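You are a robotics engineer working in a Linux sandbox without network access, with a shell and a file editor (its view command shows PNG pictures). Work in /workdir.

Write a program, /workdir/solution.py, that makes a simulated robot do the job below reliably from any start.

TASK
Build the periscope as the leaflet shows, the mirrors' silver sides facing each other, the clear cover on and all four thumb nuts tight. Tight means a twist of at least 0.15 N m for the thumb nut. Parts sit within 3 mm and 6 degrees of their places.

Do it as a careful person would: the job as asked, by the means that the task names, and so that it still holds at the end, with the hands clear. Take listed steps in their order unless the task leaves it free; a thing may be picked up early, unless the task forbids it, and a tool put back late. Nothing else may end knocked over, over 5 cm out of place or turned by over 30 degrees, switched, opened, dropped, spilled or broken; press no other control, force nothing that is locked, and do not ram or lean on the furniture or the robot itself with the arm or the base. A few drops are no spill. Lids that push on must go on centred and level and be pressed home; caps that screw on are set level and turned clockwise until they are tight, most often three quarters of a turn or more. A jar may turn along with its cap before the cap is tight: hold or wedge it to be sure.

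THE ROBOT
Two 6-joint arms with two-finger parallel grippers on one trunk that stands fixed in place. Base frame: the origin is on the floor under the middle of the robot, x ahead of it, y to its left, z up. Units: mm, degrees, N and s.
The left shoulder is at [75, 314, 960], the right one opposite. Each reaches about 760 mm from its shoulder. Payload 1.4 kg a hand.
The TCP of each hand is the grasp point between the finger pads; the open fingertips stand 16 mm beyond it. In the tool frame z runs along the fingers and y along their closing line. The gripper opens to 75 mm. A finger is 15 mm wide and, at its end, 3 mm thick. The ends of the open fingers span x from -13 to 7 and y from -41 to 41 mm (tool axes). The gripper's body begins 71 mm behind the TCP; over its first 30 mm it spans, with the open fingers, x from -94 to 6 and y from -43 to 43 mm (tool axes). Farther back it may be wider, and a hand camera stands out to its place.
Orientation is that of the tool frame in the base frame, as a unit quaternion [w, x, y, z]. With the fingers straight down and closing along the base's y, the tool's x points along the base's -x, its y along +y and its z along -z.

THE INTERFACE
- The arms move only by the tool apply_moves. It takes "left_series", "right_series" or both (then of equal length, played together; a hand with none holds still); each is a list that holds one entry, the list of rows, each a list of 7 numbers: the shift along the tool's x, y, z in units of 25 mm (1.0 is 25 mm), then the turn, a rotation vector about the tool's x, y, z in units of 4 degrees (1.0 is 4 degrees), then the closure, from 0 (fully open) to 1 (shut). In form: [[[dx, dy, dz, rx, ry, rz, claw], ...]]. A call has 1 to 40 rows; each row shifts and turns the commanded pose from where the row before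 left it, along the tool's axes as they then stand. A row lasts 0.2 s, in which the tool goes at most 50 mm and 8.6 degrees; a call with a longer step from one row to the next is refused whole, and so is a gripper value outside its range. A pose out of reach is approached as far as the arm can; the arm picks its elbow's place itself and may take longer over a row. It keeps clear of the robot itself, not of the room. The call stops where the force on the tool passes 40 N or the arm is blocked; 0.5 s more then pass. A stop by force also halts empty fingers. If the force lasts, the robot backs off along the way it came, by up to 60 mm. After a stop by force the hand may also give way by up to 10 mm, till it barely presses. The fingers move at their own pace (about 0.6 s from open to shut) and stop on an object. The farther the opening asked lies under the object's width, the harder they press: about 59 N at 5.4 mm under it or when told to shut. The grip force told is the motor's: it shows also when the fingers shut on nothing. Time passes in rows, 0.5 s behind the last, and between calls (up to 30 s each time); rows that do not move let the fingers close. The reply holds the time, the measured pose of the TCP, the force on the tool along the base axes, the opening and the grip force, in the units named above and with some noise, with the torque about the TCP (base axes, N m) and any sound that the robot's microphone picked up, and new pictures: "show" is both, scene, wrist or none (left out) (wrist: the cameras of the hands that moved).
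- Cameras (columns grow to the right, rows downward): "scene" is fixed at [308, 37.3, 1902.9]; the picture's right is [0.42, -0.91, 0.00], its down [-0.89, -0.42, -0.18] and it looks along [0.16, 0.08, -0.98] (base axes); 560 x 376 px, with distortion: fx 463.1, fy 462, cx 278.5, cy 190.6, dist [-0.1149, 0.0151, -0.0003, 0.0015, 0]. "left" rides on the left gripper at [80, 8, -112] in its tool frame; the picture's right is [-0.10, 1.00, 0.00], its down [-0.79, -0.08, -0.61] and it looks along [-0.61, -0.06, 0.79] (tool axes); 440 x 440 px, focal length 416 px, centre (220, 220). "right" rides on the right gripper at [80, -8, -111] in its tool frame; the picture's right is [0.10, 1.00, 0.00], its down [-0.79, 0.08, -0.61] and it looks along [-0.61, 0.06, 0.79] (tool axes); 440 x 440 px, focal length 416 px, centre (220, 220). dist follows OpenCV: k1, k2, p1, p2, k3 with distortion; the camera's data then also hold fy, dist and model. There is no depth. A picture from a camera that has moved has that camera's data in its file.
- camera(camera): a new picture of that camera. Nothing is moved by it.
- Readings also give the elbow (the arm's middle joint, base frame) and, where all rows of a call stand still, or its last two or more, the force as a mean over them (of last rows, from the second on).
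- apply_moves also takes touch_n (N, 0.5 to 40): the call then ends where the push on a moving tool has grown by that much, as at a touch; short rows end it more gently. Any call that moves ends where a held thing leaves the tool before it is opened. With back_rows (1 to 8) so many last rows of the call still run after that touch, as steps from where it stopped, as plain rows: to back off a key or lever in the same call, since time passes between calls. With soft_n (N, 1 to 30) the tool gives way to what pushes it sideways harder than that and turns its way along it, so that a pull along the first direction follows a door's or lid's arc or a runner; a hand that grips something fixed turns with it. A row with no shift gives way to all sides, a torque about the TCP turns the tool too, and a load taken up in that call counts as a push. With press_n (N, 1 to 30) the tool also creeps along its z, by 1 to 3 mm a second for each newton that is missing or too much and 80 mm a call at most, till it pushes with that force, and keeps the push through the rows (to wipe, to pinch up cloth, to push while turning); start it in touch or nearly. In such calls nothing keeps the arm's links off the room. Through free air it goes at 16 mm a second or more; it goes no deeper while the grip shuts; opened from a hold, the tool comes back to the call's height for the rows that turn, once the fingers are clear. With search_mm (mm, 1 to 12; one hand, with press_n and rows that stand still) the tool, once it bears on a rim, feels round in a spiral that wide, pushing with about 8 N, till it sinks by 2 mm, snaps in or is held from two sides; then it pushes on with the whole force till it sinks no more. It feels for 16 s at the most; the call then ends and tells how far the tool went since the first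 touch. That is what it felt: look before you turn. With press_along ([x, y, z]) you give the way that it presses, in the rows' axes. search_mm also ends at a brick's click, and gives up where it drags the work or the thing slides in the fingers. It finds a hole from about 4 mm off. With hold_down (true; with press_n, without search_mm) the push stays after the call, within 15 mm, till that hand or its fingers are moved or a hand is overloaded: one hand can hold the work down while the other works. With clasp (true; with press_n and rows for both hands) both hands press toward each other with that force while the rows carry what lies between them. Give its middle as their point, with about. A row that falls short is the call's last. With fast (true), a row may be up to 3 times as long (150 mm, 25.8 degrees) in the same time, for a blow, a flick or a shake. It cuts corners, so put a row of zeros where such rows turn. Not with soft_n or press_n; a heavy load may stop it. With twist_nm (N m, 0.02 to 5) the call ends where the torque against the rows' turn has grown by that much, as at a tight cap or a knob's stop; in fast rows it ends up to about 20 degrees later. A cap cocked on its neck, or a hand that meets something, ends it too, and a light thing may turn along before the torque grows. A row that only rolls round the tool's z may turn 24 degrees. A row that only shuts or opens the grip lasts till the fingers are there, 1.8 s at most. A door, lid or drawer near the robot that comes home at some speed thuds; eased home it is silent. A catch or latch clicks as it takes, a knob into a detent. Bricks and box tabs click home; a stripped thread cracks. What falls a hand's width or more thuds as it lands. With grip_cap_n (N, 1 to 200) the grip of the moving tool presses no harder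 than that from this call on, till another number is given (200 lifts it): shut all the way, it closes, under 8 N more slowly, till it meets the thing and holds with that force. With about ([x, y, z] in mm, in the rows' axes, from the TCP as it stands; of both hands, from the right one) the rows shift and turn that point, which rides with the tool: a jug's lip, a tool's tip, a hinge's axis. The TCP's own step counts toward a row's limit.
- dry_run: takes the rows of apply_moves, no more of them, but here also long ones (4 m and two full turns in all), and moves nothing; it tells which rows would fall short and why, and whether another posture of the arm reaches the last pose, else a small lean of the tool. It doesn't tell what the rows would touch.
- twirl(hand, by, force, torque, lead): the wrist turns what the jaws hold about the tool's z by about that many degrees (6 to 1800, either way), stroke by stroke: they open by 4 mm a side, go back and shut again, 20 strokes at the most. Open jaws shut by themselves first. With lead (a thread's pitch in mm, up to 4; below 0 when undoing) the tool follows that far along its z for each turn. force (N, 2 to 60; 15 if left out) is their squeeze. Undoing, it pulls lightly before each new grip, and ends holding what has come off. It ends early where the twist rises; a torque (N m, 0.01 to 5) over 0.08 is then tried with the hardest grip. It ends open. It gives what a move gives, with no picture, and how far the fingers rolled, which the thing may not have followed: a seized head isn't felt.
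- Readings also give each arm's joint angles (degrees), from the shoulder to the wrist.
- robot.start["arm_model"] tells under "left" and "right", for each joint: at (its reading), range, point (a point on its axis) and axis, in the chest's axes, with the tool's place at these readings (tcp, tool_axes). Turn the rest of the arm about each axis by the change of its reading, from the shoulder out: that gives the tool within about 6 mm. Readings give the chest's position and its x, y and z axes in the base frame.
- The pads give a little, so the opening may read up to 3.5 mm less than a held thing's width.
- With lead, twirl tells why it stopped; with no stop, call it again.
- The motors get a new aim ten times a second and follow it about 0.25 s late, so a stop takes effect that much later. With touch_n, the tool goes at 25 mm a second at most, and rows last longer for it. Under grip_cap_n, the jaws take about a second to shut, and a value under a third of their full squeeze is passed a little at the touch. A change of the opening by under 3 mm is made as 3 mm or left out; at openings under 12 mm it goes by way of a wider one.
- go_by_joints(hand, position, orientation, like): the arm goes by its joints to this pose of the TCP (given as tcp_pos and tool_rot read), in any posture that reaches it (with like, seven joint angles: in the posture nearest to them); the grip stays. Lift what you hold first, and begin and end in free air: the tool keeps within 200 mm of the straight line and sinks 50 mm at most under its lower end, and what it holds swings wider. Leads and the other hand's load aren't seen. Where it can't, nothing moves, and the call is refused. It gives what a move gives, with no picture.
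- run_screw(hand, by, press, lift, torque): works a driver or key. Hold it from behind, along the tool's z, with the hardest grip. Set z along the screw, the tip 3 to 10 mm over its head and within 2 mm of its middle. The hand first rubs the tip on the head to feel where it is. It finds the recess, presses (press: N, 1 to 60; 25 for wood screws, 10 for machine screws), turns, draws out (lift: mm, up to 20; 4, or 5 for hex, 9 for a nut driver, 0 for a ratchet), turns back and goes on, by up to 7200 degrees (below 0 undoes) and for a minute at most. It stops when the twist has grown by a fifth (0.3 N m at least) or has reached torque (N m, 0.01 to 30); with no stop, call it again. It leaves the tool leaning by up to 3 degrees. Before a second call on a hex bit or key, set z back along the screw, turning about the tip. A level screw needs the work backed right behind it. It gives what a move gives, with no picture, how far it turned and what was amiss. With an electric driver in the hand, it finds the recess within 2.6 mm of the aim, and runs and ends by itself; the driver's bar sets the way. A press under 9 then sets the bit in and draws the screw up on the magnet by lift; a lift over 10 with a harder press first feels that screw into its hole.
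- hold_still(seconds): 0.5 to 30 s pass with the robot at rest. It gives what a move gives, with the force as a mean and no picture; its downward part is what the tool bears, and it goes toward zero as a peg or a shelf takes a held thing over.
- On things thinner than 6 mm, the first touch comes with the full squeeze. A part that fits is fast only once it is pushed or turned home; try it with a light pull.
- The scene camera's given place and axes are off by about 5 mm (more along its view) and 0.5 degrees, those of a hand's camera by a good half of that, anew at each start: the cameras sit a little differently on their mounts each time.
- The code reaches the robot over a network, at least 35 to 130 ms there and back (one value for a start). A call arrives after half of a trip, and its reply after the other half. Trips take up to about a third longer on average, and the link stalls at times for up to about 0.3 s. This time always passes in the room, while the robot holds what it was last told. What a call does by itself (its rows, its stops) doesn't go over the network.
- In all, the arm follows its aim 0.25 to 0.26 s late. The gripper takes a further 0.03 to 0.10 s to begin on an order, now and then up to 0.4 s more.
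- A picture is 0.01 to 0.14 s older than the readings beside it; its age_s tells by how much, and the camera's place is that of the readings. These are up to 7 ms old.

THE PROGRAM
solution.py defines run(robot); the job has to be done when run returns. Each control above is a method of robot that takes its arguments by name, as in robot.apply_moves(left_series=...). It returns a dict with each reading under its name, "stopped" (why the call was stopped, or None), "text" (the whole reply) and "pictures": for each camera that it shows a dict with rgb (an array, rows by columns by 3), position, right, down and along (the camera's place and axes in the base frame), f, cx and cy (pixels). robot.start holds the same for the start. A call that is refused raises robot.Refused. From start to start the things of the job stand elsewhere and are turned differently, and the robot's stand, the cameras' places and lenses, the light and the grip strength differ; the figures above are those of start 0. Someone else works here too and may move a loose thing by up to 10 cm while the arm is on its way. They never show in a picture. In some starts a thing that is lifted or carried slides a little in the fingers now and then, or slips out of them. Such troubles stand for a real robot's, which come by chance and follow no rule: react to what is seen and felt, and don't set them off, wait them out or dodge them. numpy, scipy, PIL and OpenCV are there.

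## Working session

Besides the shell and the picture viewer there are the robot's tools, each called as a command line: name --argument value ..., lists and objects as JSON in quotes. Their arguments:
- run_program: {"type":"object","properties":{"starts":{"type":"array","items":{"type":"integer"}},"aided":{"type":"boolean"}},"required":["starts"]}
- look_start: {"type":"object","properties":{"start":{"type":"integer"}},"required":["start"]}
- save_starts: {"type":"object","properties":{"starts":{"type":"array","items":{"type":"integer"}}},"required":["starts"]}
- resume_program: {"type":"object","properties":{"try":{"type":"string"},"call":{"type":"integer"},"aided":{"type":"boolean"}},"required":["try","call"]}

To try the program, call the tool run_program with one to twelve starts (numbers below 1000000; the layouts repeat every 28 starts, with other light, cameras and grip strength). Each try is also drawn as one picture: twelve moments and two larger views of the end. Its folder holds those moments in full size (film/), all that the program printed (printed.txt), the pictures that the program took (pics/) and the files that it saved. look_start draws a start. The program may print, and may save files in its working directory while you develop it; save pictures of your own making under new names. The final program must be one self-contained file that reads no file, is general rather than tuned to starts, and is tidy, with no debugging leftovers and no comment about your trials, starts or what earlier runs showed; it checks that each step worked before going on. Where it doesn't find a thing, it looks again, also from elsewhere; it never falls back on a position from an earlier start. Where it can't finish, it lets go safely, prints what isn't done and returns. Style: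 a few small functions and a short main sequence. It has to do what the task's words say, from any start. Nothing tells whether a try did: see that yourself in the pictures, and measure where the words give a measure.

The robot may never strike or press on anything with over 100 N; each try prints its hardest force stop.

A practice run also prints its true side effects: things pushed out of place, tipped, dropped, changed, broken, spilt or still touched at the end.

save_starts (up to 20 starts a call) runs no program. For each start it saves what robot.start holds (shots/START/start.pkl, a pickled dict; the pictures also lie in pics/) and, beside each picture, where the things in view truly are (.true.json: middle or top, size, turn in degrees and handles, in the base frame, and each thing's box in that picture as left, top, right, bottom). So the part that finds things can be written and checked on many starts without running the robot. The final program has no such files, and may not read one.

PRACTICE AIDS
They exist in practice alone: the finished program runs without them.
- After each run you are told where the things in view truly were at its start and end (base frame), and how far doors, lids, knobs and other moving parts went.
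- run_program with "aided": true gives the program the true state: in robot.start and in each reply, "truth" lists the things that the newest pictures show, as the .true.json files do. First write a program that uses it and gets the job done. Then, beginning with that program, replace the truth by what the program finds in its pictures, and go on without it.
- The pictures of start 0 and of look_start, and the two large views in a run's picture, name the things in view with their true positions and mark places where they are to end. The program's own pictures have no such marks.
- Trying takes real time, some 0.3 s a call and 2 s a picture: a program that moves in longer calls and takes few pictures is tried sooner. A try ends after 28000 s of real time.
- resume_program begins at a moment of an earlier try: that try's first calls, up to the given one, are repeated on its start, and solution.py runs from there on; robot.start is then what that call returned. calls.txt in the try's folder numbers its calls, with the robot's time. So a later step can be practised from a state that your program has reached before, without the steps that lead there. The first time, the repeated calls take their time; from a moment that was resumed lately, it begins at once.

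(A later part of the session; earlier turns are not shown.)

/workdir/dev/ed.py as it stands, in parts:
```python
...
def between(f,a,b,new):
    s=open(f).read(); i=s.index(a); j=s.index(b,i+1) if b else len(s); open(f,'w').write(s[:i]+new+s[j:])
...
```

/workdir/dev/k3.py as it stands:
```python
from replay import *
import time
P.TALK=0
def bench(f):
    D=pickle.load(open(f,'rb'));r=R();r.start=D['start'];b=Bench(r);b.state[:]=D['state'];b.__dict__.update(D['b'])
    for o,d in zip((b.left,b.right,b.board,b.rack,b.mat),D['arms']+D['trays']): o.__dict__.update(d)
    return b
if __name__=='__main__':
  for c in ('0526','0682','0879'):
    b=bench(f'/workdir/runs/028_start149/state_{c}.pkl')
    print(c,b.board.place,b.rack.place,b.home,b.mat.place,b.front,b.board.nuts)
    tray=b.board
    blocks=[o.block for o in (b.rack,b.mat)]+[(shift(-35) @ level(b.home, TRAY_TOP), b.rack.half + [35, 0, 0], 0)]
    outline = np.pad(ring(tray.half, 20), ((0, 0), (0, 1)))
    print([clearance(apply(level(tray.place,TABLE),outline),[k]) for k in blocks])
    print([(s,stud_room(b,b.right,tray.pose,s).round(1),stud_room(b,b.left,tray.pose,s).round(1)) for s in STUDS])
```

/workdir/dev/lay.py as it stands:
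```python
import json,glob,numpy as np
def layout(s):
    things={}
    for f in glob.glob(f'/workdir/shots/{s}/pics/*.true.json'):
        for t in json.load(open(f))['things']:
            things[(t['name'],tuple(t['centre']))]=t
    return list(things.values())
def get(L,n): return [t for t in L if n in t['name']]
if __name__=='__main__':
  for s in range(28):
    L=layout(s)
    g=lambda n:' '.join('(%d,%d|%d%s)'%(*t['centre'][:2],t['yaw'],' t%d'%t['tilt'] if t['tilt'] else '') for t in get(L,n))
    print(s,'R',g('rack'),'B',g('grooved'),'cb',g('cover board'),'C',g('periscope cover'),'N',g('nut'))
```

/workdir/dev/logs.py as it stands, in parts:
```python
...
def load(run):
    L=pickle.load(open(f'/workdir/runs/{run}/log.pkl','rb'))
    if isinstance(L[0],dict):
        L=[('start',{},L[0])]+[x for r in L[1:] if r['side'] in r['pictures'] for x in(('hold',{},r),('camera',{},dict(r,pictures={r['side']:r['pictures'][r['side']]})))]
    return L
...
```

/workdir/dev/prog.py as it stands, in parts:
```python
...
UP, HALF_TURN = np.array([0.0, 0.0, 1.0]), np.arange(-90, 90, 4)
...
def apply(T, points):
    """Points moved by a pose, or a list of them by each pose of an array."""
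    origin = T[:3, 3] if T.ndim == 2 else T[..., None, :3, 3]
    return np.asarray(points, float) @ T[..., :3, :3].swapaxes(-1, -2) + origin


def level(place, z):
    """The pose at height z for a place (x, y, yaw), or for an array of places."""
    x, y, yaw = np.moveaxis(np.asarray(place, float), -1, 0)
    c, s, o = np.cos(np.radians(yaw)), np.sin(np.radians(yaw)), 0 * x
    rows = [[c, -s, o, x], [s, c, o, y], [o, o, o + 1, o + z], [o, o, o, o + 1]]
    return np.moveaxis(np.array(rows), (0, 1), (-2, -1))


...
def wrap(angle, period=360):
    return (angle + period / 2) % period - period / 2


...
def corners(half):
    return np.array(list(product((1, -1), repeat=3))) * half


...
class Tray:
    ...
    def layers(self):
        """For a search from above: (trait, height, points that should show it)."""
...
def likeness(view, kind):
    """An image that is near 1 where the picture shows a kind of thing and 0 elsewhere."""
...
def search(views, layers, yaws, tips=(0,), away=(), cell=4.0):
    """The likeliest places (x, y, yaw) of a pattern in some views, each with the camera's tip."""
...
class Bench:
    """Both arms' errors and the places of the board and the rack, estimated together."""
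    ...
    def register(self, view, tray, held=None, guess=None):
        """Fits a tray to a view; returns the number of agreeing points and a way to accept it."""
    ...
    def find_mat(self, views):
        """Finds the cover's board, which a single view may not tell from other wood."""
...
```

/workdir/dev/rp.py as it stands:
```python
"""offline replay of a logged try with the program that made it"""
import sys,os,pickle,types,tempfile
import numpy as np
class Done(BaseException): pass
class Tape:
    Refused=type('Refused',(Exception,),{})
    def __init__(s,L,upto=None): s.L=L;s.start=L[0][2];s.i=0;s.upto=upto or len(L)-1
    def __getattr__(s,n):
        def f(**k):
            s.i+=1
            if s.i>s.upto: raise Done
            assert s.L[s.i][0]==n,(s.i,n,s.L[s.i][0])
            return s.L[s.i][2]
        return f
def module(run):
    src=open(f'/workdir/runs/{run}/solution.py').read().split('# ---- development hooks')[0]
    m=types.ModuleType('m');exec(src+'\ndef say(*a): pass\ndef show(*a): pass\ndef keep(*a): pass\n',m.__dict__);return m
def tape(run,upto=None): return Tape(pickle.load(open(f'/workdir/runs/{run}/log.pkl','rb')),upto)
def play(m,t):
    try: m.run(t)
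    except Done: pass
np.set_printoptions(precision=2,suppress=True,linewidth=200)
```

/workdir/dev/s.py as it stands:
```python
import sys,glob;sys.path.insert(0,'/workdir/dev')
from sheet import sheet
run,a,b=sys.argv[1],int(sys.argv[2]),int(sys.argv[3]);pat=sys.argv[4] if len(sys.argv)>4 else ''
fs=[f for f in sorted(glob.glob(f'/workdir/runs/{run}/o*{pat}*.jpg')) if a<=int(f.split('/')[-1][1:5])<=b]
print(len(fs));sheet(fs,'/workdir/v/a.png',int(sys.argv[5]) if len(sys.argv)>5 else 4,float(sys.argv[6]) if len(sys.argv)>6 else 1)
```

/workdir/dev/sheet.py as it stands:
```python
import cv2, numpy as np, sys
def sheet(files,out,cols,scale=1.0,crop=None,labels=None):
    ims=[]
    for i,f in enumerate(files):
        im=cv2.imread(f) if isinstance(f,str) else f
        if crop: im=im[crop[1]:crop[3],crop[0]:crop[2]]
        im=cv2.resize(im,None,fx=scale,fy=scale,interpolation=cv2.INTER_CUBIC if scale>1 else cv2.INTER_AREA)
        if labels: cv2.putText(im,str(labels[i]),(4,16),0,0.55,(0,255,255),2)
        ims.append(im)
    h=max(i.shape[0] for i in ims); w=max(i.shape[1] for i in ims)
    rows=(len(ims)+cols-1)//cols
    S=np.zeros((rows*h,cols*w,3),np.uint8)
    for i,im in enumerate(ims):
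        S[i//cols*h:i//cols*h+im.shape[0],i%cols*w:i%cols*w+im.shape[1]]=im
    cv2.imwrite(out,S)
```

```bash
cd /workdir/dev; python - <<'EOF'
import lay,glob,pickle
from k3 import *
for f in sorted(glob.glob('/workdir/runs/02[238]_start*')):
    s=int(f.split('start')[1]);S=sorted(glob.glob(f+'/state_*.pkl'))
    if not S: continue
    D=pickle.load(open(S[0],'rb'));st=D['state'];L=lay.layout(s%28)
    o=[]
    for n,sl in (('grooved',slice(24,27)),('rack',slice(27,30)),('cover board',slice(30,33))):
        t=lay.get(L,n)[0];o.append((st[sl][:2]-t['centre'][:2]).round().tolist()+[round(wrap(st[sl][2]-t['yaw'],90))])
    print(s,s%28,*o,t['size'])
EOF
cd ..; python dev/s.py 028_start149 56 600 "cover's" 3 1
```

```text
106 22 [-3.0, -3.0, 0] [-2.0, -3.0, 0] [-2.0, -6.0, 0] [210.0, 270.0, 12.0]
64 8 [10.0, 1.0, 0] [9.0, 1.0, 0] [11.0, -2.0, 0] [210.0, 270.0, 12.0]
68 12 [11.0, -2.0, 1] [11.0, -1.0, 0] [8.0, -5.0, 0] [210.0, 270.0, 12.0]
73 17 [-1.0, 3.0, 1] [-2.0, 5.0, 0] [1.0, 1.0, 0] [210.0, 270.0, 12.0]
76 20 [1.0, 5.0, 1] [-1.0, 7.0, 1] [4.0, 3.0, 1] [210.0, 270.0, 12.0]
80 24 [-5.0, -2.0, 0] [-2.0, 1.0, 0] [-5.0, -5.0, 0] [210.0, 270.0, 12.0]
101 17 [0.0, 4.0, 0] [-2.0, 6.0, 0] [1.0, 0.0, 0] [210.0, 270.0, 12.0]
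112 0 [6.0, 6.0, 1] [2.0, 8.0, 1] [7.0, 5.0, 1] [210.0, 270.0, 12.0]
114 2 [7.0, 1.0, 0] [5.0, 3.0, 0] [8.0, -0.0, 1] [210.0, 270.0, 12.0]
115 3 [2.0, 1.0, 0] [0.0, 2.0, 0] [-0.0, -1.0, 0] [210.0, 270.0, 12.0]
116 4 [-0.0, -2.0, 0] [2.0, -1.0, 0] [-2.0, -5.0, 0] [210.0, 270.0, 12.0]
128 16 [1.0, -2.0, 0] [2.0, -1.0, 0] [7.0, -7.0, 1] [210.0, 270.0, 12.0]
130 18 [-0.0, -1.0, 1] [-0.0, 1.0, 0] [3.0, -2.0, 0] [210.0, 270.0, 12.0]
137 25 [3.0, -2.0, 0] [3.0, -0.0, 0] [4.0, -4.0, 0] [210.0, 270.0, 12.0]
143 3 [2.0, 2.0, 0] [1.0, 2.0, 0] [-0.0, -1.0, 0] [210.0, 270.0, 12.0]
144 4 [-0.0, -3.0, 0] [2.0, -1.0, -1] [-3.0, -5.0, 0] [210.0, 270.0, 12.0]
147 7 [-3.0, 2.0, 1] [-4.0, 5.0, 0] [-1.0, -0.0, 1] [210.0, 270.0, 12.0]
149 9 [8.0, 5.0, 1] [7.0, 5.0, 1] [-23.0, 34.0, 1] [210.0, 270.0, 12.0]
150 10 [4.0, 3.0, 0] [2.0, 3.0, 1] [7.0, -0.0, 0] [210.0, 270.0, 12.0]
154 14 [-2.0, -6.0, 0] [-0.0, -4.0, -1] [-3.0, -7.0, -1] [210.0, 270.0, 12.0]
159 19 [1.0, -3.0, 0] [3.0, -2.0, -1] [-1.0, -6.0, -1] [210.0, 270.0, 12.0]
161 21 [3.0, -1.0, -1] [4.0, -1.0, 0] [3.0, -3.0, 0] [210.0, 270.0, 12.0]
163 23 [3.0, -11.0, -2] [12.0, -12.0, -2] [-6.0, -15.0, -2] [210.0, 270.0, 12.0]
166 26 [2.0, 5.0, 1] [-1.0, 7.0, 0] [5.0, 2.0, 1] [210.0, 270.0, 12.0]
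8
```

View /workdir/v/a.png

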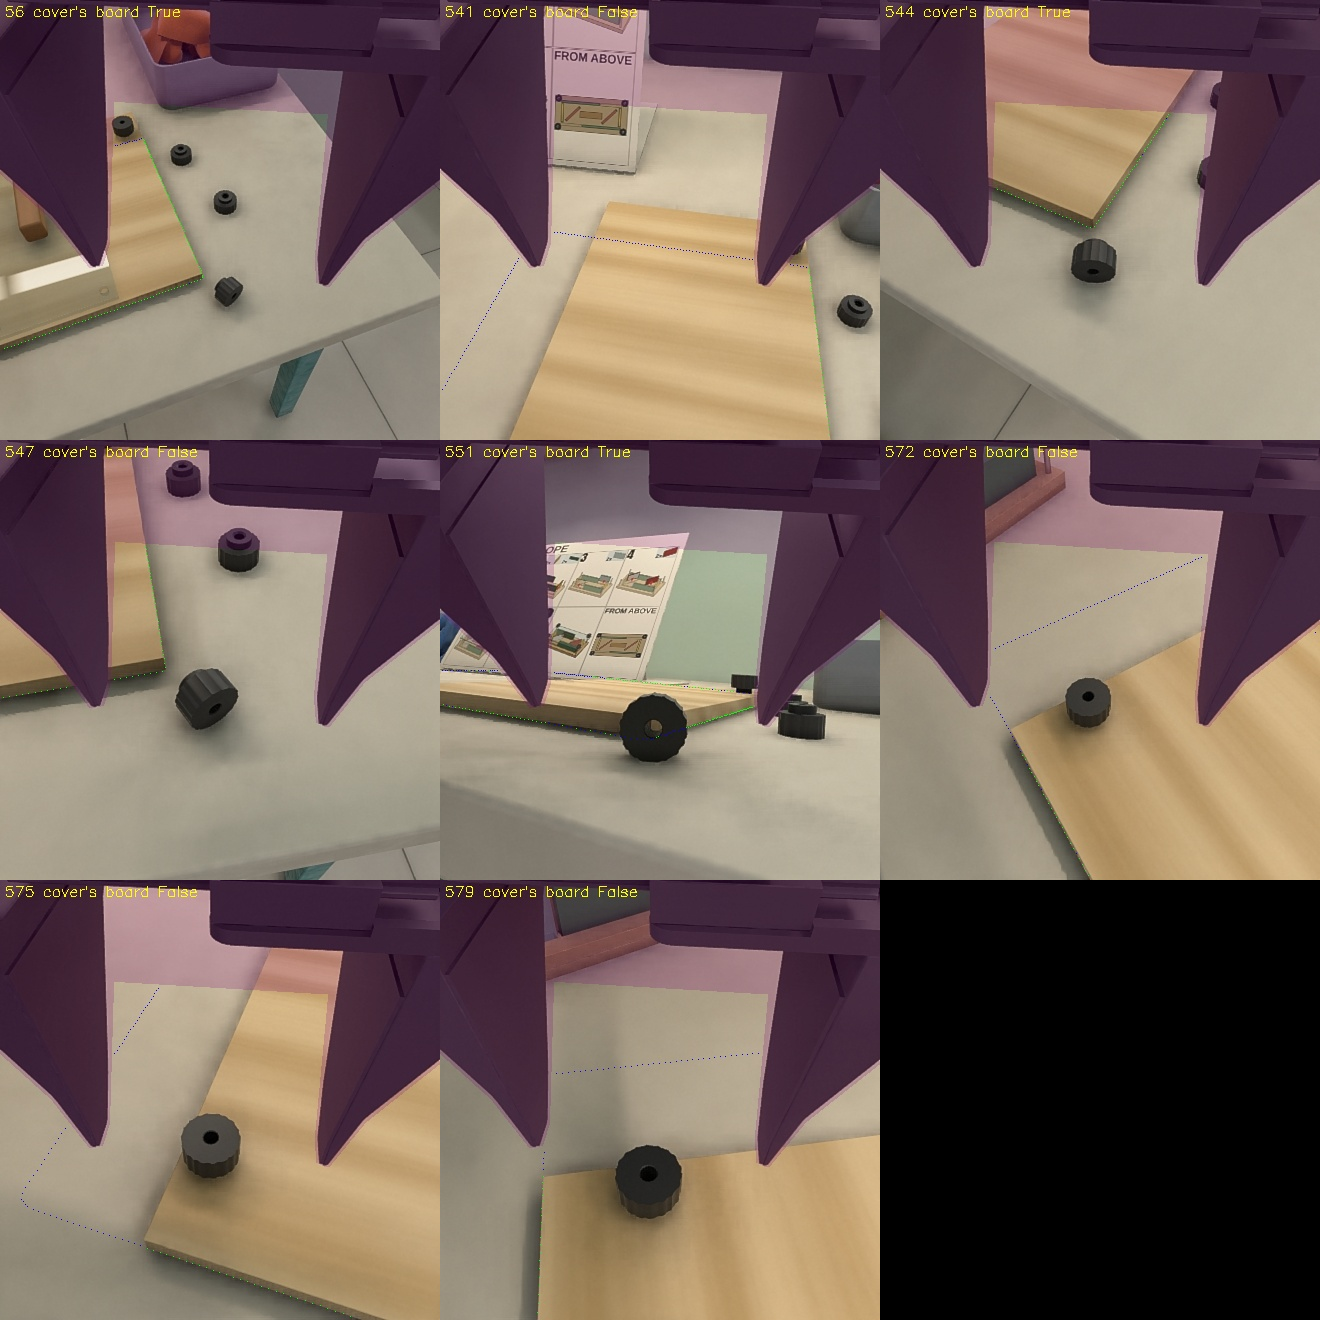

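```bash
cd /workdir; sed -n '/^def search/,/^class Bench/p' src/b_see.py; sed -n '/^class Tray/,/^def search/p' src/b_see.py | head -120; cat dev/r13.py; sed -n 1,54p dev/hook.py
```

```text
def search(views, layers, yaws, tips=(0,), away=(), cell=4.0):
    """The likeliest places (x, y, yaw) of a pattern in some views, each with the camera's tip."""
    middle = np.mean([view.ground(view.centre, TRAY_TOP)[:2] for view in views], axis=0)
    grid = np.dstack(np.meshgrid(*[np.arange(-80, 81) * cell] * 2)) + middle
    images = {kind: [likeness(view, kind) for view in views] for kind, _, _ in layers}
    reach = int(max(norm(points, axis=1).max() for _, _, points in layers) / cell) + 1
    found = []
    for tip in tips:
        plans = [cv2.GaussianBlur(np.max([view.from_above(image, z, grid, tip) for view, image
                                          in zip(views, images[kind])], axis=0), (0, 0), 1.0)
                 for kind, z, _ in layers]
        for yaw in yaws:
            score = 0
            for plan, (_, _, points) in zip(plans, layers):
                kernel = np.zeros((2 * reach + 1,) * 2, np.float32)
                cells = (points @ turn(z=yaw)[:2, :2].T / cell).round().astype(int) + reach
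                np.add.at(kernel, (cells[:, 1], cells[:, 0]), 1)
                score = score + cv2.filter2D(plan, -1, kernel, borderType=cv2.BORDER_CONSTANT)
            for tray in away:
                score[norm(grid - tray.place[:2], axis=2) < 150] = 0
            best = np.unravel_index(score.argmax(), score.shape)
            found.append((score[best], np.r_[grid[best], yaw], tip))
    guesses = []
    for _, place, tip in sorted(found, key=lambda f: -f[0]):
        if all(norm(place - other) > 10 or tip != other_tip for other, other_tip in guesses):
            guesses.append((place, tip))
    return guesses[:6]


class Bench:
class Tray:
    """A wooden plate on the table.  Its frame lies in the middle of its top."""

    def __init__(self, name, place, size, slots=(), filled=False, studs=()):
        self.name, self.place, self.slots, self.studs = name, place, slots, studs
        self.half, self.top = np.array(size) / 2, TABLE + size[2]
        self.filled, self.covered, self.nuts = [filled] * len(slots), False, {}
        self.seen = None

    @property
    def pose(self):
        return level(self.place, self.top)

    @property
    def block(self):
        return self.pose, self.half, 0

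    def seat(self, k):
        """The pose of the part that stands in slot k, in the tray's frame."""
        _, x, y, angle = self.slots[k]
        return shift(x, y, HEIGHT / 2 - SUNK) @ turn(z=angle)

    def solids(self):
        """The boxes that stand on the tray: pose and half sizes."""
        boxes = [(self.seat(k), part_half(slot[0]))
                 for k, slot in enumerate(self.slots) if self.filled[k]]
        boxes += [(shift(*stud, STUD_TOP / 2), np.r_[3, 3, STUD_TOP / 2]) for stud in self.studs]
        boxes += [(shift(*stud, 66), np.array([12, 12, 12])) for stud in self.nuts]
        return boxes + [(COVER_SEAT @ HANDLE_PLACE, HANDLE)] * self.covered

    def edges(self, eye):
        edges = Edges()
        for k, (kind, x, y, angle) in enumerate(self.slots):
            if self.filled[k]:
                half = part_half(kind) - UP * SUNK / 2
                edges.add_box(raised(self.seat(k), SUNK / 2), half, eye, kind, 2.0, rounded=1.0)
            else:
                rim = shift(x, y) @ turn(z=angle)
                for a, b, out in rectangle(rim, part_half(kind) + 0.55):
                    edges.add(a, b, out, "dark")
        edges.add_box(shift(z=-self.half[2]), self.half, eye, "wood", 2.0, floor=True,
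                      spacing=6 if self.slots else 3)
        for x, y in self.studs:
            foot = np.array([x, y, 0.0])
            across = unit(np.cross(foot - eye, UP))
            for out in (across, -across):
                edges.add(foot + out * 3 + UP * 6, foot + out * 3 + UP * 62, out, "steel")
        for T, half in self.solids():
            edges.hide(T, half + 1.0, eye)
        return edges

    def layers(self):
        """For a search from above: (trait, height, points that should show it)."""
        layers = {}
        for k, (kind, x, y, angle) in enumerate(self.slots):
            line = np.outer(np.arange(3 - LENGTH[kind] / 2, LENGTH[kind] / 2, 4), [1, 0, 0])
            keys = [(kind, 44), (kind, 30)] if self.filled[k] else [("dark", 0)]
            for key in keys:
                layers.setdefault(key, []).extend(apply(self.seat(k), line)[:, :2])
        if self.covered:
            layers["handle", 78] = np.concatenate([ring(HANDLE - inset) for inset in (3, 7)])
        if not self.slots:
            layers = {("wood", 0): ring(self.half - 9), ("table", 0): ring(self.half + 12)}
        return [(trait, self.top + z, np.array(points)) for (trait, z), points in layers.items()]


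def rectangle(T, half):
    """The four sides of a rectangle: both ends and the outward direction."""
    ends = apply(T, corners([*half[:2], 0])[[0, 4, 6, 2]])
    return [(a, b, unit(np.cross(b - a, T[:3, 2]))) for a, b in zip(ends, np.roll(ends, -1, 0))]


def ring(half, spacing=5):
    """Points (x, y) around a rectangle."""
    return np.concatenate([np.linspace(a, b, int(norm(b - a) / spacing) + 1, endpoint=False)
                           for a, b, _ in rectangle(np.eye(4), half)])[:, :2]


def likeness(view, kind):
    """An image that is near 1 where the picture shows a kind of thing and 0 elsewhere."""
    dark, _, wood, yellow, green, _, red, _ = np.moveaxis(
        traits(cv2.GaussianBlur(view.rgb, (0, 0), 0.8)), -1, 0)
    around = traits(cv2.morphologyEx(view.rgb, cv2.MORPH_CLOSE, np.ones((23, 23), np.uint8)))
    signs = {
        "dark": [(dark - around[..., TRAIT["dark"]]) / 2, around[..., TRAIT["wood"]] - 1],
        "end wall": [2 * (yellow - 3.2), red < 1.4],
        "long wall": [2 * (green - 0.6), red < 1.4],
        "mirror": [2 * (red - 1.7)],
        "pane": [0 * red],
        "wood": [2 * (wood - 1.3), 4 * (1.2 - red)],
        "table": [2 * (1.7 - wood)],
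        "handle": [6 * (red - 0.68), 3.4 - yellow],
        "not handle": [6 * (0.85 - red)]}[kind]
    image = np.prod(np.clip(signs, 0, 1), axis=0) * ~np.isnan(view.clear[..., 0])
    return image.astype(np.float32)


def search(views, layers, yaws, tips=(0,), away=(), cell=4.0):
from cv import *
rng=np.random.default_rng(0);R=[]
def stats(v):
    e,T=LAST[:2];at,n=e.drawn(v,T);f,g,iv=e.seek(v.clear,at,n,2);ok=g&iv&(norm(at-f,axis=1)<1.3)
    vert=(abs(e.rows[:,5])>.9)&(e.rows[:,9]!=TRAIT['steel'])&(e.rows[:,9]!=TRAIT['wood'])
    return LAST[2],LAST[3],int((ok&~vert).sum()),int((iv&~vert).sum())
for b,v,d in cases():
    if d['run']=='023_start115' and d['i']>1460: continue
    b.register(v,b.board,d['held']);s=stats(v)
    a=rng.uniform(0,6.28);b.board.place+=[30*np.cos(a),30*np.sin(a),rng.normal()*5];b.register(v,b.board,d['held']);w=stats(v)
    R.append((d['run'],d['i'],d['who'],d['held'] is not None,s,w))
pickle.dump(R,open('/tmp/r13.pkl','wb'))
S=np.array([r[4] for r in R],float);W=np.array([r[5] for r in R],float)
for name,X in (('true',S),('wrong',W)):
    p=[0,1,3,10,50] if name=='true' else [50,90,97,99,100]
    print(name,np.percentile(X[:,0],p),np.percentile(X[:,0]/X[:,1],p),np.percentile(X[:,2],p),np.percentile(X[:,2]/X[:,3],p))
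for r in sorted(R,key=lambda r:r[4][0]/r[4][1])[:28]: print(r[:5],'%.2f %.2f'%(r[4][0]/r[4][1],r[4][2]/r[4][3]))
# ---- development hooks
import pickle as _pk, time as _time, traceback as _tb
np.set_printoptions(precision=2,suppress=True,linewidth=220)
_LOG=[];_OUT=[];_LAST=[];_N=[0]
def say(*a):
    with open('dbg.txt','a') as f: print(f'[{_N[0]}]',*a,file=f)
class _Rob:
    def __init__(s,r): s._r=r;s.start=r.start;s.Refused=r.Refused;_LOG.append(('start',{},r.start))
    def __getattr__(s,n):
        def f(**k):
            r=getattr(s._r,n)(**k);_LOG.append((n,k,r));_N[0]+=1
            ex=[l for l in r['text'].split('\n') if not l.startswith(('left_','right_','time_s','chest','left joints allow','right joints allow','taken','stops so far'))]
            sd=k.get('hand') or ('left' if 'left_series' in k else 'right' if 'right_series' in k else None)
            o={a:b for a,b in k.items() if 'series' not in a}
            if sd and sd+'_tcp_pos' in r: 
                with open('calls2.txt','a') as g: print(_N[0],r.get('time_s'),n,sd[0],o,r[sd+'_tcp_pos'],'F',r[sd+'_force'],'M',r[sd+'_wrist_torque'],'op',r[sd+'_opening'],r[sd+'_grasp_force'],r['stopped'] or '',ex or '',file=g)
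            if ex or r['stopped']: say('  !',n,o,r['stopped'],ex)
            return r
        return f
def overlay(view,edges,T,txt='',s=1):
    im=np.uint8(np.where(np.isnan(view.clear),view.rgb*.8+[25,0,25],view.rgb))[:,:,::-1]
    im=cv2.resize(im,None,fx=s,fy=s,interpolation=cv2.INTER_CUBIC)
    if edges is not None and len(edges.rows):
        at,n=edges.drawn(view,T);f,g,iv=edges.seek(view.clear,at,n,2)
        for p,q,ok,i in zip(at,f,g,iv):
            if i: cv2.circle(im,tuple(np.round((p+.5)*s-.5).astype(int)),1 if s>1 else 0,(0,255,0) if ok and norm(p-q)<1.3 else (255,0,0),-1)
    im=im[::-1,::-1].copy();cv2.putText(im,txt,(4,16),0,.5,(0,255,255),1);return im
_fit=fit
def fit(view,edges,frame,*a,**k):
    o=_fit(view,edges,frame,*a,**k);_LAST[:]=[view,edges,frame(o[0]),o[2],o[3]];return o
_measure=Bench.measure
def _m(self,view,tray,*a,**k):
    old=tray.place.copy();ok=_measure(self,view,tray,*a,**k)
    say('measure',view.arm.side[0],tray.name,ok,_LAST[3:],tray.place,'d',tray.place-old,'local',gap(tray.pose,tray.seen) if ok else '')
    cv2.imwrite(f'o{_N[0]:04d}_{tray.name}.jpg',overlay(*_LAST[:3],f'{_N[0]} {tray.name} {ok}'));return ok
Bench.measure=_m
def truth(r,name): return [t for t in r.get('truth',[]) if name in t['name']]
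def guarded(main):
    def run(robot):
        try: main(_Rob(robot))
        except Exception:
            say(_tb.format_exc());print(_tb.format_exc()[-700:])
        _pk.dump(_LOG,open('log.pkl','wb'))
    return run
if 'run' in globals(): run=guarded(run)
def _wrap(name,fmt):
    f=globals()[name]
    def g(*a,**k):
        r=f(*a,**k);say(name,*fmt(r,*a,**k));return r
    globals()[name]=g
_wrap('route',lambda r,b,t,s:(t.name,None) if r is None else (t.name,len(r),r[0],r[-1]))
_wrap('grasp',lambda r,arm,T,*a:(arm.side[0],gap(T,arm.pose),arm.opening))
def show(view,edges,T,name):
    import copy;v=copy.copy(view);v.clear=v.rgb;cv2.imwrite(f'o{_N[0]:04d}_{name}.jpg',overlay(v,edges,T,str(_N[0]),2))
```

```bash
cd /workdir/dev; cat > r14.py <<'EOF'
# collect the views that find_mat got
import sys,copy,pickle
from rp import *
run=sys.argv[1]
m=module(run);t=tape(run)
fm=m.Bench.find_mat
def f(self,views):
    guesses = m.search(views, self.mat.layers(), m.HALF_TURN, away=(self.board, self.rack))
    print('call',t.i,len(views))
    for g in guesses: print(g,[self.register(v,self.mat,guess=g)[0] for v in views])
    g=(np.array([583,-266,2.]),0);print('true',[self.register(v,self.mat,guess=g)[0] for v in views])
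    import cv2
    ims=[np.hstack([np.uint8(v.rgb)[::-1,::-1,::-1] for v in views]),np.hstack([np.uint8(np.dstack([m.likeness(v,'table'),m.likeness(v,'wood'),m.likeness(v,'wood')])*255)[::-1,::-1] for v in views])]
    cv2.imwrite('/workdir/v/a.png',cv2.resize(np.vstack(ims),None,fx=.7,fy=.7))
    r=fm(self,views);print(r,self.mat.place)
    if r: raise Done
    return r
m.Bench.find_mat=f
play(m,t)
EOF
time python r14.py 028_start149
```

```text
call 56 4
(array([ 549.91, -237.82,  -90.  ]), 0) [150, 0, 0, 136]
(array([ 553.91, -269.82,    2.  ]), 0) [0, 0, 0, 0]
(array([ 549.91, -237.82,   86.  ]), 0) [150, 0, 0, 136]
(array([ 541.91, -273.82,   10.  ]), 0) [0, 0, 0, 0]
(array([ 545.91, -237.82,  -78.  ]), 0) [150, 0, 0, 136]
(array([ 561.91, -313.82,  -74.  ]), 0) [120, 0, 0, 0]
true [207, 0, 78, 156]
True [ 553.2  -237.11  -86.74]
real	0m20.629s
user	0m20.833s
sys	0m0.200s
```

View /workdir/v/a.png

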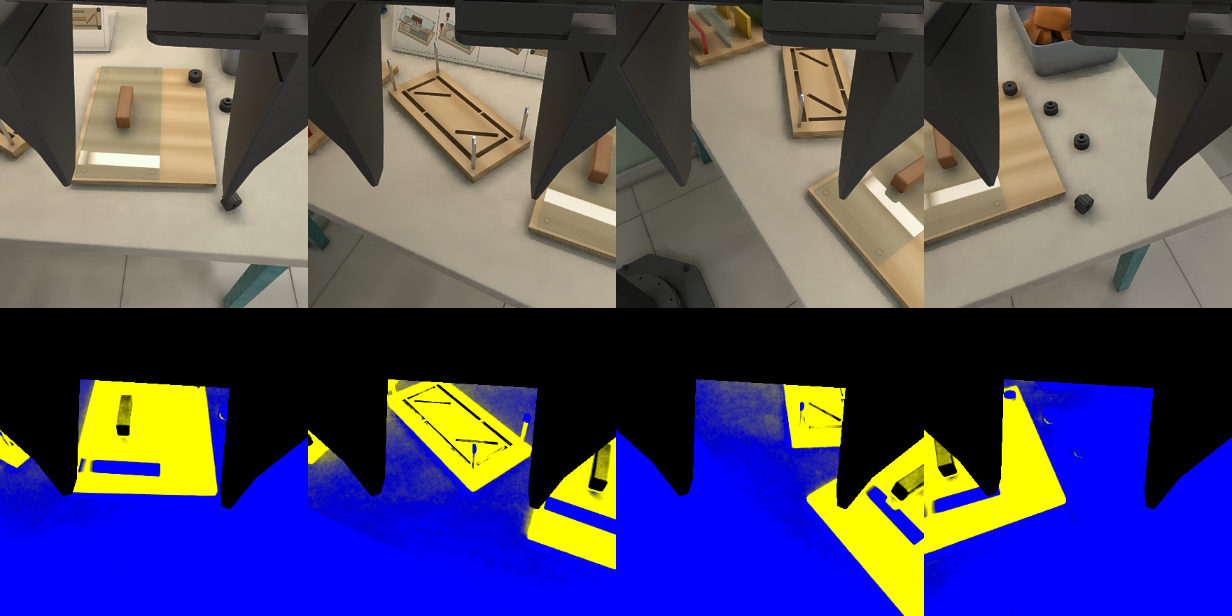

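```bash
cd /workdir/dev; cat > /tmp/e1.py <<'EOF'
from ed import *
between(B,'    def find_mat(self, views):','        if sum(agree > 0 for agree, _ in best) < 2:','''    def find_mat(self, views):
        """Finds the cover's board, which a single view may not tell from other wood.  As two of
        its edges fit just as well when it is turned about their corner, that is tried too."""
        def best_of(guesses):
            return max((([self.register(view, self.mat, guess=guess) for view in views], guess)
                        for guess in guesses), key=lambda fits: sum(agree for agree, _ in fits[0]))

        _, (place, tip) = best_of(
            search(views, self.mat.layers(), HALF_TURN, away=(self.board, self.rack)))
        middles = apply(level(place, 0), corners(self.mat.half - self.mat.half[[1, 0, 2]])[::2])
        best, _ = best_of([(place, tip), *[([x, y, place[2] + 90], tip) for x, y, _ in middles]])
''')
EOF
cat ed.py; PYTHONPATH=. python /tmp/e1.py; sed -n '/def find_mat/,$p' ../src/b_see.py; python build.py dev
cat > r15.py <<'EOF'
import sys,copy,pickle,lay
from rp import *
import prog as m
m.TALK=0
fm=m.Bench.find_mat
def f(self,views):
    r=fm(self,views)
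    if r:
        tr=lay.get(lay.layout(int(run.split('start')[1])%28),'cover board')[0]
        print(run,t.i,len(views),(self.mat.place[:2]-tr['centre'][:2]).round(),round(m.wrap(self.mat.place[2]-tr['yaw']-90,180)),flush=True)
        raise Done
    return r
m.Bench.find_mat=f
for run in sys.argv[1:]:
    t=tape(run)
    try: play(m,t)
    except AssertionError as e: print(run,'tape',e)
EOF
cd ../runs; A=$(ls -d 028_start*); B=$(ls -d 023_start* | head -8); cd ../dev; (python r15.py $A > /tmp/a1.txt 2>&1 &) ; (python r15.py $B > /tmp/a2.txt 2>&1 &)
```

```text
import os
def sub(f,a,b,n=1):
    s=open(f).read(); assert a in s,(f,a); open(f,'w').write(s.replace(a,b,n))
def between(f,a,b,new):
    s=open(f).read(); i=s.index(a); j=s.index(b,i+1) if b else len(s); open(f,'w').write(s[:i]+new+s[j:])
A,B,C,D,E,F,G=['/workdir/src/'+n for n in sorted(os.listdir('/workdir/src'))][:7]
H='/workdir/dev/hook.py'
    def find_mat(self, views):
        """Finds the cover's board, which a single view may not tell from other wood.  As two of
        its edges fit just as well when it is turned about their corner, that is tried too."""
        def best_of(guesses):
            return max((([self.register(view, self.mat, guess=guess) for view in views], guess)
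                        for guess in guesses), key=lambda fits: sum(agree for agree, _ in fits[0]))

        _, (place, tip) = best_of(
            search(views, self.mat.layers(), HALF_TURN, away=(self.board, self.rack)))
        middles = apply(level(place, 0), corners(self.mat.half - self.mat.half[[1, 0, 2]])[::2])
        best, _ = best_of([(place, tip), *[([x, y, place[2] + 90], tip) for x, y, _ in middles]])
        if sum(agree > 0 for agree, _ in best) < 2:
            return False
        max(best, key=lambda result: result[0])[1]()
        for view in views:
            self.measure(view, self.mat)
        return True
```

```bash
cd /workdir; grep -nE 'FAILED|DONE' runs/028_start143/dbg.txt | cut -c1-120 | sed -n 8,18p; grep -E 'thread|in hand cover|estimate|cover seat|FAILED' runs/028_start143/dbg.txt | awk -F'[][]' '$2>430' | cut -c1-150 | head -90
```

```text
153:[344] DONE the mirror in groove 7
172:[381] DONE the mirror in groove 8
174:[381] DONE the rack in its place
222:[472] FAILED fit_cover () the cover does not go over the studs
269:[572] FAILED fit_cover () the cover does not go over the studs
316:[662] FAILED fit_cover () the cover does not go over the studs
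350:[741] DONE the cover
396:[866] DONE thumb nut 1
442:[985] DONE thumb nut 2
507:[1162] DONE thumb nut 3
553:[1280] DONE thumb nut 4
[431]    estimate 0.49975099335054424 [ 1.19  0.05  1.55 -0.33  0.41 -0.12]
[431]    estimate 0.502873115878813 [ 1.21  0.06  1.52 -0.3   0.42 -0.12]
[431]    estimate 0.5078957067105648 [ 1.14  0.01  1.56 -0.36  0.42 -0.16]
[431] in hand cover [ 1.19  0.05  1.55 -0.33  0.42 -0.12]
[438]   thread 0 [ 0.16  0.26 12.35 -0.17 -0.01  0.11] [ 0.3 -0.1 -0.7] [0.0, 0.01, -0.01]
[439]   thread 0 [-0.24  0.17  8.86 -0.29  0.08  0.22] [3.8 2.9 6.1] [-0.27, 0.04, 0.08]
[440]   thread 3 [-1.33 -0.01  8.15 -0.56  0.39  0.32] [ 5.7  5.1 11.5] [-0.54, 0.15, 0.08]
[441]   thread 4 [-1.34 -0.32  8.39 -0.19  0.21  0.22] [ 6.1  4.2 11. ] [-0.61, 0.31, 0.05]
[442]   thread 6 [-1.15 -0.52  8.07 -0.43  0.18 -0.01] [ 5.   4.6 10.4] [-0.6, 0.24, 0.06]
[443]   thread 6 [-0.9  -0.7   8.38 -0.37  0.64 -0.02] [ 5.   4.2 10.2] [-0.57, 0.3, 0.02]
[444]   thread 8 [ 0.05 -1.41  8.43 -0.76  0.14 -0.26] [5.8 4.1 9.5] [-0.56, 0.28, -0.04]
[445]   thread 10 [ 1.02 -3.6   7.97 -1.16 -0.27 -0.13] [5.5 2.9 9.4] [-0.44, 0.18, -0.12]
[456]    estimate 0.5073539738739579 [ 1.18  0.05  1.67 -0.07  0.45 -0.09]
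[456]    estimate 0.5084689303804559 [ 1.16  0.06  1.63 -0.07  0.5  -0.08]
[456]    estimate 0.5084636599336733 [ 1.1   0.03  1.67 -0.1   0.51 -0.1 ]
[456] in hand cover [ 1.16  0.05  1.67 -0.07  0.5  -0.09]
[463]   thread 0 [ 0.59  0.21 13.01  0.07 -0.14 -0.05] [-1.  -0.1 -0.2] [-0.04, 0.05, -0.01]
[464]   thread 0 [-0.52 -0.77  9.64 -0.04 -0.16 -0.05] [1.5 1.7 1.7] [-0.12, 0.03, -0.01]
[465]   thread 3 [-1.   -0.96  8.77  0.16  0.09  0.19] [5.3 5.1 7.8] [-0.42, 0.22, 0.08]
[466]   thread 4 [-1.09 -1.05  8.37  0.02  0.3  -0.06] [ 5.2  5.2 10.9] [-0.5, 0.25, 0.02]
[467]   thread 6 [-0.48 -1.95  8.18 -0.    0.41 -0.51] [5.  4.9 9.3] [-0.52, 0.26, 0.01]
[468]   thread 6 [-0.39 -1.85  7.88  0.01  0.3  -0.4 ] [ 4.7  4.1 10.8] [-0.53, 0.23, 0.01]
[469]   thread 8 [-0.34 -2.75  7.64 -0.38 -0.2  -0.62] [ 5.7  3.3 11. ] [-0.52, 0.2, -0.09]
[470]   thread 10 [ 1.45 -5.14  7.87 -0.82 -0.38 -0.62] [ 5.4  3.2 10. ] [-0.46, 0.25, -0.09]
[472] FAILED fit_cover () the cover does not go over the studs
[509]    estimate 0.5199209014781961 [ 0.02 -0.01  1.08 -0.07  0.55 -0.32]
[509]    estimate 0.5172290928670559 [ 0.04  0.02  1.04 -0.02  0.44 -0.34]
[509]    estimate 0.5196306588623909 [ 0.03 -0.    1.05 -0.05  0.46 -0.34]
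[509] in hand cover [ 0.03 -0.    1.05 -0.05  0.46 -0.34]
[516]   thread 0 [-1.04  0.52 11.96 -0.09  0.17  0.17] [ 3.5  0.8 -2.6] [-0.02, 0.05, 0.02]
[517]   thread 0 [-1.44  0.22  8.78 -0.09  0.17  0.17] [5.7 4.4 5.9] [-0.39, 0.18, 0.05]
[518]   thread 3 [-1.42  0.22  8.22  0.11  0.42  0.05] [ 5.4  3.5 10.2] [-0.46, 0.18, 0.07]
[519]   thread 4 [-1.63  0.21  7.96  0.36  0.22 -0.05] [ 4.8  2.9 10.9] [-0.49, 0.26, 0.02]
[520]   thread 6 [-1.22 -0.19  7.36  0.35  0.33 -0.28] [ 6.   4.  11.7] [-0.56, 0.28, 0.03]
[521]   thread 6 [-1.24 -0.49  7.44  0.13  0.19 -0.28] [5.6 4.2 9.3] [-0.54, 0.3, 0.0]
[522]   thread 8 [-0.75 -1.58  7.42 -0.08  0.06 -0.53] [ 5.7  4.5 11.2] [-0.56, 0.27, -0.03]
[523]   thread 10 [ 0.04 -3.16  7.55 -0.53 -0.   -0.4 ] [6.1 3.2 9.5] [-0.46, 0.23, -0.1]
[534]    estimate 0.527590860122608 [ 0.09  0.05  1.18 -0.22  0.05 -0.12]
[534]    estimate 0.5294006185589457 [ 0.14  0.08  1.13 -0.17  0.07 -0.1 ]
[534]    estimate 0.5267663310048314 [ 0.05  0.04  1.17 -0.23  0.09 -0.14]
[534] in hand cover [ 0.09  0.05  1.17 -0.22  0.07 -0.12]
[538]   thread 0 [ 0.02  0.55 11.81  0.02  0.07  0.18] [ 0.   0.3 -2. ] [0.0, 0.06, -0.01]
[539]   thread 0 [-1.28  0.17  8.43 -0.1   0.17  0.18] [3.4 1.6 8.5] [-0.31, 0.15, -0.03]
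[540]   thread 3 [-0.65 -0.82  7.65 -0.01  0.4   0.06] [-1.7 -0.2  7.4] [-0.27, -0.02, -0.02]
[541]   thread 4 [-1.07  0.17  7.65 -0.    0.29  0.18] [ 6.1  3.8 11.8] [-0.64, 0.33, 0.0]
[542]   thread 6 [-0.66  0.07  7.15 -0.    0.29  0.06] [ 5.2  5.3 10.8] [-0.7, 0.37, 0.03]
[543]   thread 6 [-1.27 -0.52  7.16  0.    0.29  0.06] [ 4.8  4.1 13.6] [-0.57, 0.26, 0.08]
[544]   thread 8 [-1.27 -1.21  6.94 -0.24  0.38 -0.17] [ 5.5  3.6 13.4] [-0.59, 0.3, -0.02]
[545]   thread 10 [-1.17 -2.87  6.75 -1.17  0.52 -0.54] [ 5.4  3.  12.6] [-0.55, 0.23, -0.1]
[556]    estimate 0.524221809072263 [ 0.04  0.06  1.5  -0.29  0.36 -0.16]
[556]    estimate 0.5221298792216007 [ 0.09  0.08  1.43 -0.25  0.36 -0.15]
[556]    estimate 0.5240307406411857 [-0.02  0.03  1.49 -0.31  0.41 -0.18]
[556] in hand cover [ 0.04  0.06  1.49 -0.29  0.36 -0.16]
[563]   thread 0 [-1.49  0.02 10.37 -0.18  0.17 -0.05] [ 0.1 -0.7 -1.3] [-0.01, 0.06, 0.02]
[564]   thread 0 [-1.09 -0.29  8.19 -0.06  0.18  0.07] [ 6.5  4.7 10.3] [-0.47, 0.23, 0.15]
[565]   thread 3 [-1.35  0.23  7.58 -0.11  0.63  0.06] [ 6.2  3.8 11.1] [-0.55, 0.3, 0.08]
[566]   thread 4 [-1.26 -0.58  7.31  0.02  0.52 -0.05] [ 5.2  4.4 13.1] [-0.58, 0.27, 0.03]
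[567]   thread 6 [-1.36 -0.67  7.21 -0.1   0.52 -0.4 ] [ 5.5  4.2 13.1] [-0.61, 0.29, 0.06]
[568]   thread 6 [-1.46 -0.76  7.08 -0.34  0.61 -0.4 ] [ 5.6  4.1 12.7] [-0.58, 0.24, 0.05]
[569]   thread 8 [-1.35 -1.95  6.98 -0.46  0.71 -0.53] [ 6.2  3.6 13.1] [-0.57, 0.22, 0.01]
[570]   thread 10 [-1.97 -4.71  6.63 -1.02  0.65 -0.52] [ 6.2  3.4 12.9] [-0.63, 0.27, 0.0]
[572] FAILED fit_cover () the cover does not go over the studs
[605]    estimate 0.5225622568193545 [ 0.78  0.03  1.1  -0.12  0.56 -0.17]
[605]    estimate 0.5219977576630739 [ 0.79  0.05  1.06 -0.11  0.57 -0.17]
[605]    estimate 0.5219869832354315 [ 0.75  0.03  1.06 -0.13  0.6  -0.19]
[605] in hand cover [ 0.78  0.03  1.06 -0.12  0.57 -0.17]
[607]   thread 0 [-0.16 -0.44 10.3  -0.01 -0.14 -0.09] [-0.6  0.7 -1.1] [-0.04, 0.04, 0.05]
[608]   thread 0 [-1.17 -0.23  7.92 -0.01 -0.14  0.03] [3.7 1.8 9.6] [-0.48, 0.22, 0.06]
[609]   thread 3 [-1.52  0.17  7.47  0.41  0.35  0.14] [ 5.   4.1 13.5] [-0.52, 0.28, -0.02]
[610]   thread 4 [-1.61  0.47  7.48  0.39  0.46  0.02] [ 5.7  4.  12.6] [-0.62, 0.36, 0.0]
[611]   thread 6 [-1.12 -0.13  7.07  0.29  0.34 -0.21] [ 6.2  4.8 11.7] [-0.58, 0.27, 0.03]
[612]   thread 6 [-1.33 -0.22  6.85  0.06  0.32 -0.21] [ 4.6  3.1 13.2] [-0.56, 0.23, 0.02]
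[613]   thread 8 [-1.52 -1.7   6.83 -0.19  0.52 -0.33] [ 4.9  3.3 12.9] [-0.56, 0.25, -0.09]
[614]   thread 10 [-0.66 -3.88  6.84 -0.95  0.11 -0.56] [ 7.1  2.9 12.6] [-0.52, 0.31, -0.11]
[625]    estimate 0.512009601026763 [ 0.8   0.04  1.3  -0.25  0.53 -0.1 ]
[625]    estimate 0.5194506303543132 [ 0.8   0.07  1.28 -0.23  0.51 -0.13]
[625]    estimate 0.5195114879193118 [ 0.72  0.02  1.33 -0.28  0.54 -0.13]
[625] in hand cover [ 0.8   0.04  1.3  -0.25  0.53 -0.13]
[632]   thread 0 [ 0.23  0.21 10.49 -0.11  0.21 -0.22] [-0.1  0.4 -2.5] [-0.03, 0.02, -0.01]
[633]   thread 0 [-0.27 -1.07  7.8  -0.21  0.19  0.01] [5.3 4.2 8.8] [-0.57, 0.27, 0.01]
[634]   thread 3 [-1.37 -0.18  7.26  0.13  0.22  0.01] [ 6.1  3.9 13.4] [-0.57, 0.28, 0.09]
[635]   thread 4 [-0.95 -0.57  7.15  0.11  0.44  0.01] [ 6.2  4.  12.3] [-0.59, 0.3, 0.03]
[636]   thread 6 [-1.37 -0.37  6.84 -0.11  0.32 -0.1 ] [ 5.1  4.2 13.2] [-0.59, 0.26, 0.03]
[637]   thread 6 [-0.96 -0.67  6.74 -0.11  0.32 -0.22] [ 5.8  3.6 14.2] [-0.61, 0.32, 0.07]
[638]   thread 8 [-0.85 -1.55  6.82 -0.36  0.53 -0.45] [ 6.5  3.3 13.5] [-0.65, 0.29, 0.0]
[639]   thread 10 [-1.07 -3.24  6.71 -0.69  0.39 -1.04] [ 5.9  2.8 14. ] [-0.59, 0.31, -0.08]
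[650]    estimate 0.5053686440114665 [ 0.77  0.03  1.63 -0.42  0.61 -0.1 ]
[650]    estimate 0.5056171685073878 [ 0.78  0.04  1.61 -0.4   0.55 -0.12]
[650]    estimate 0.5041912776758151 [ 0.72  0.01  1.63 -0.43  0.59 -0.14]
[650] in hand cover [ 0.77  0.03  1.63 -0.42  0.59 -0.12]
```

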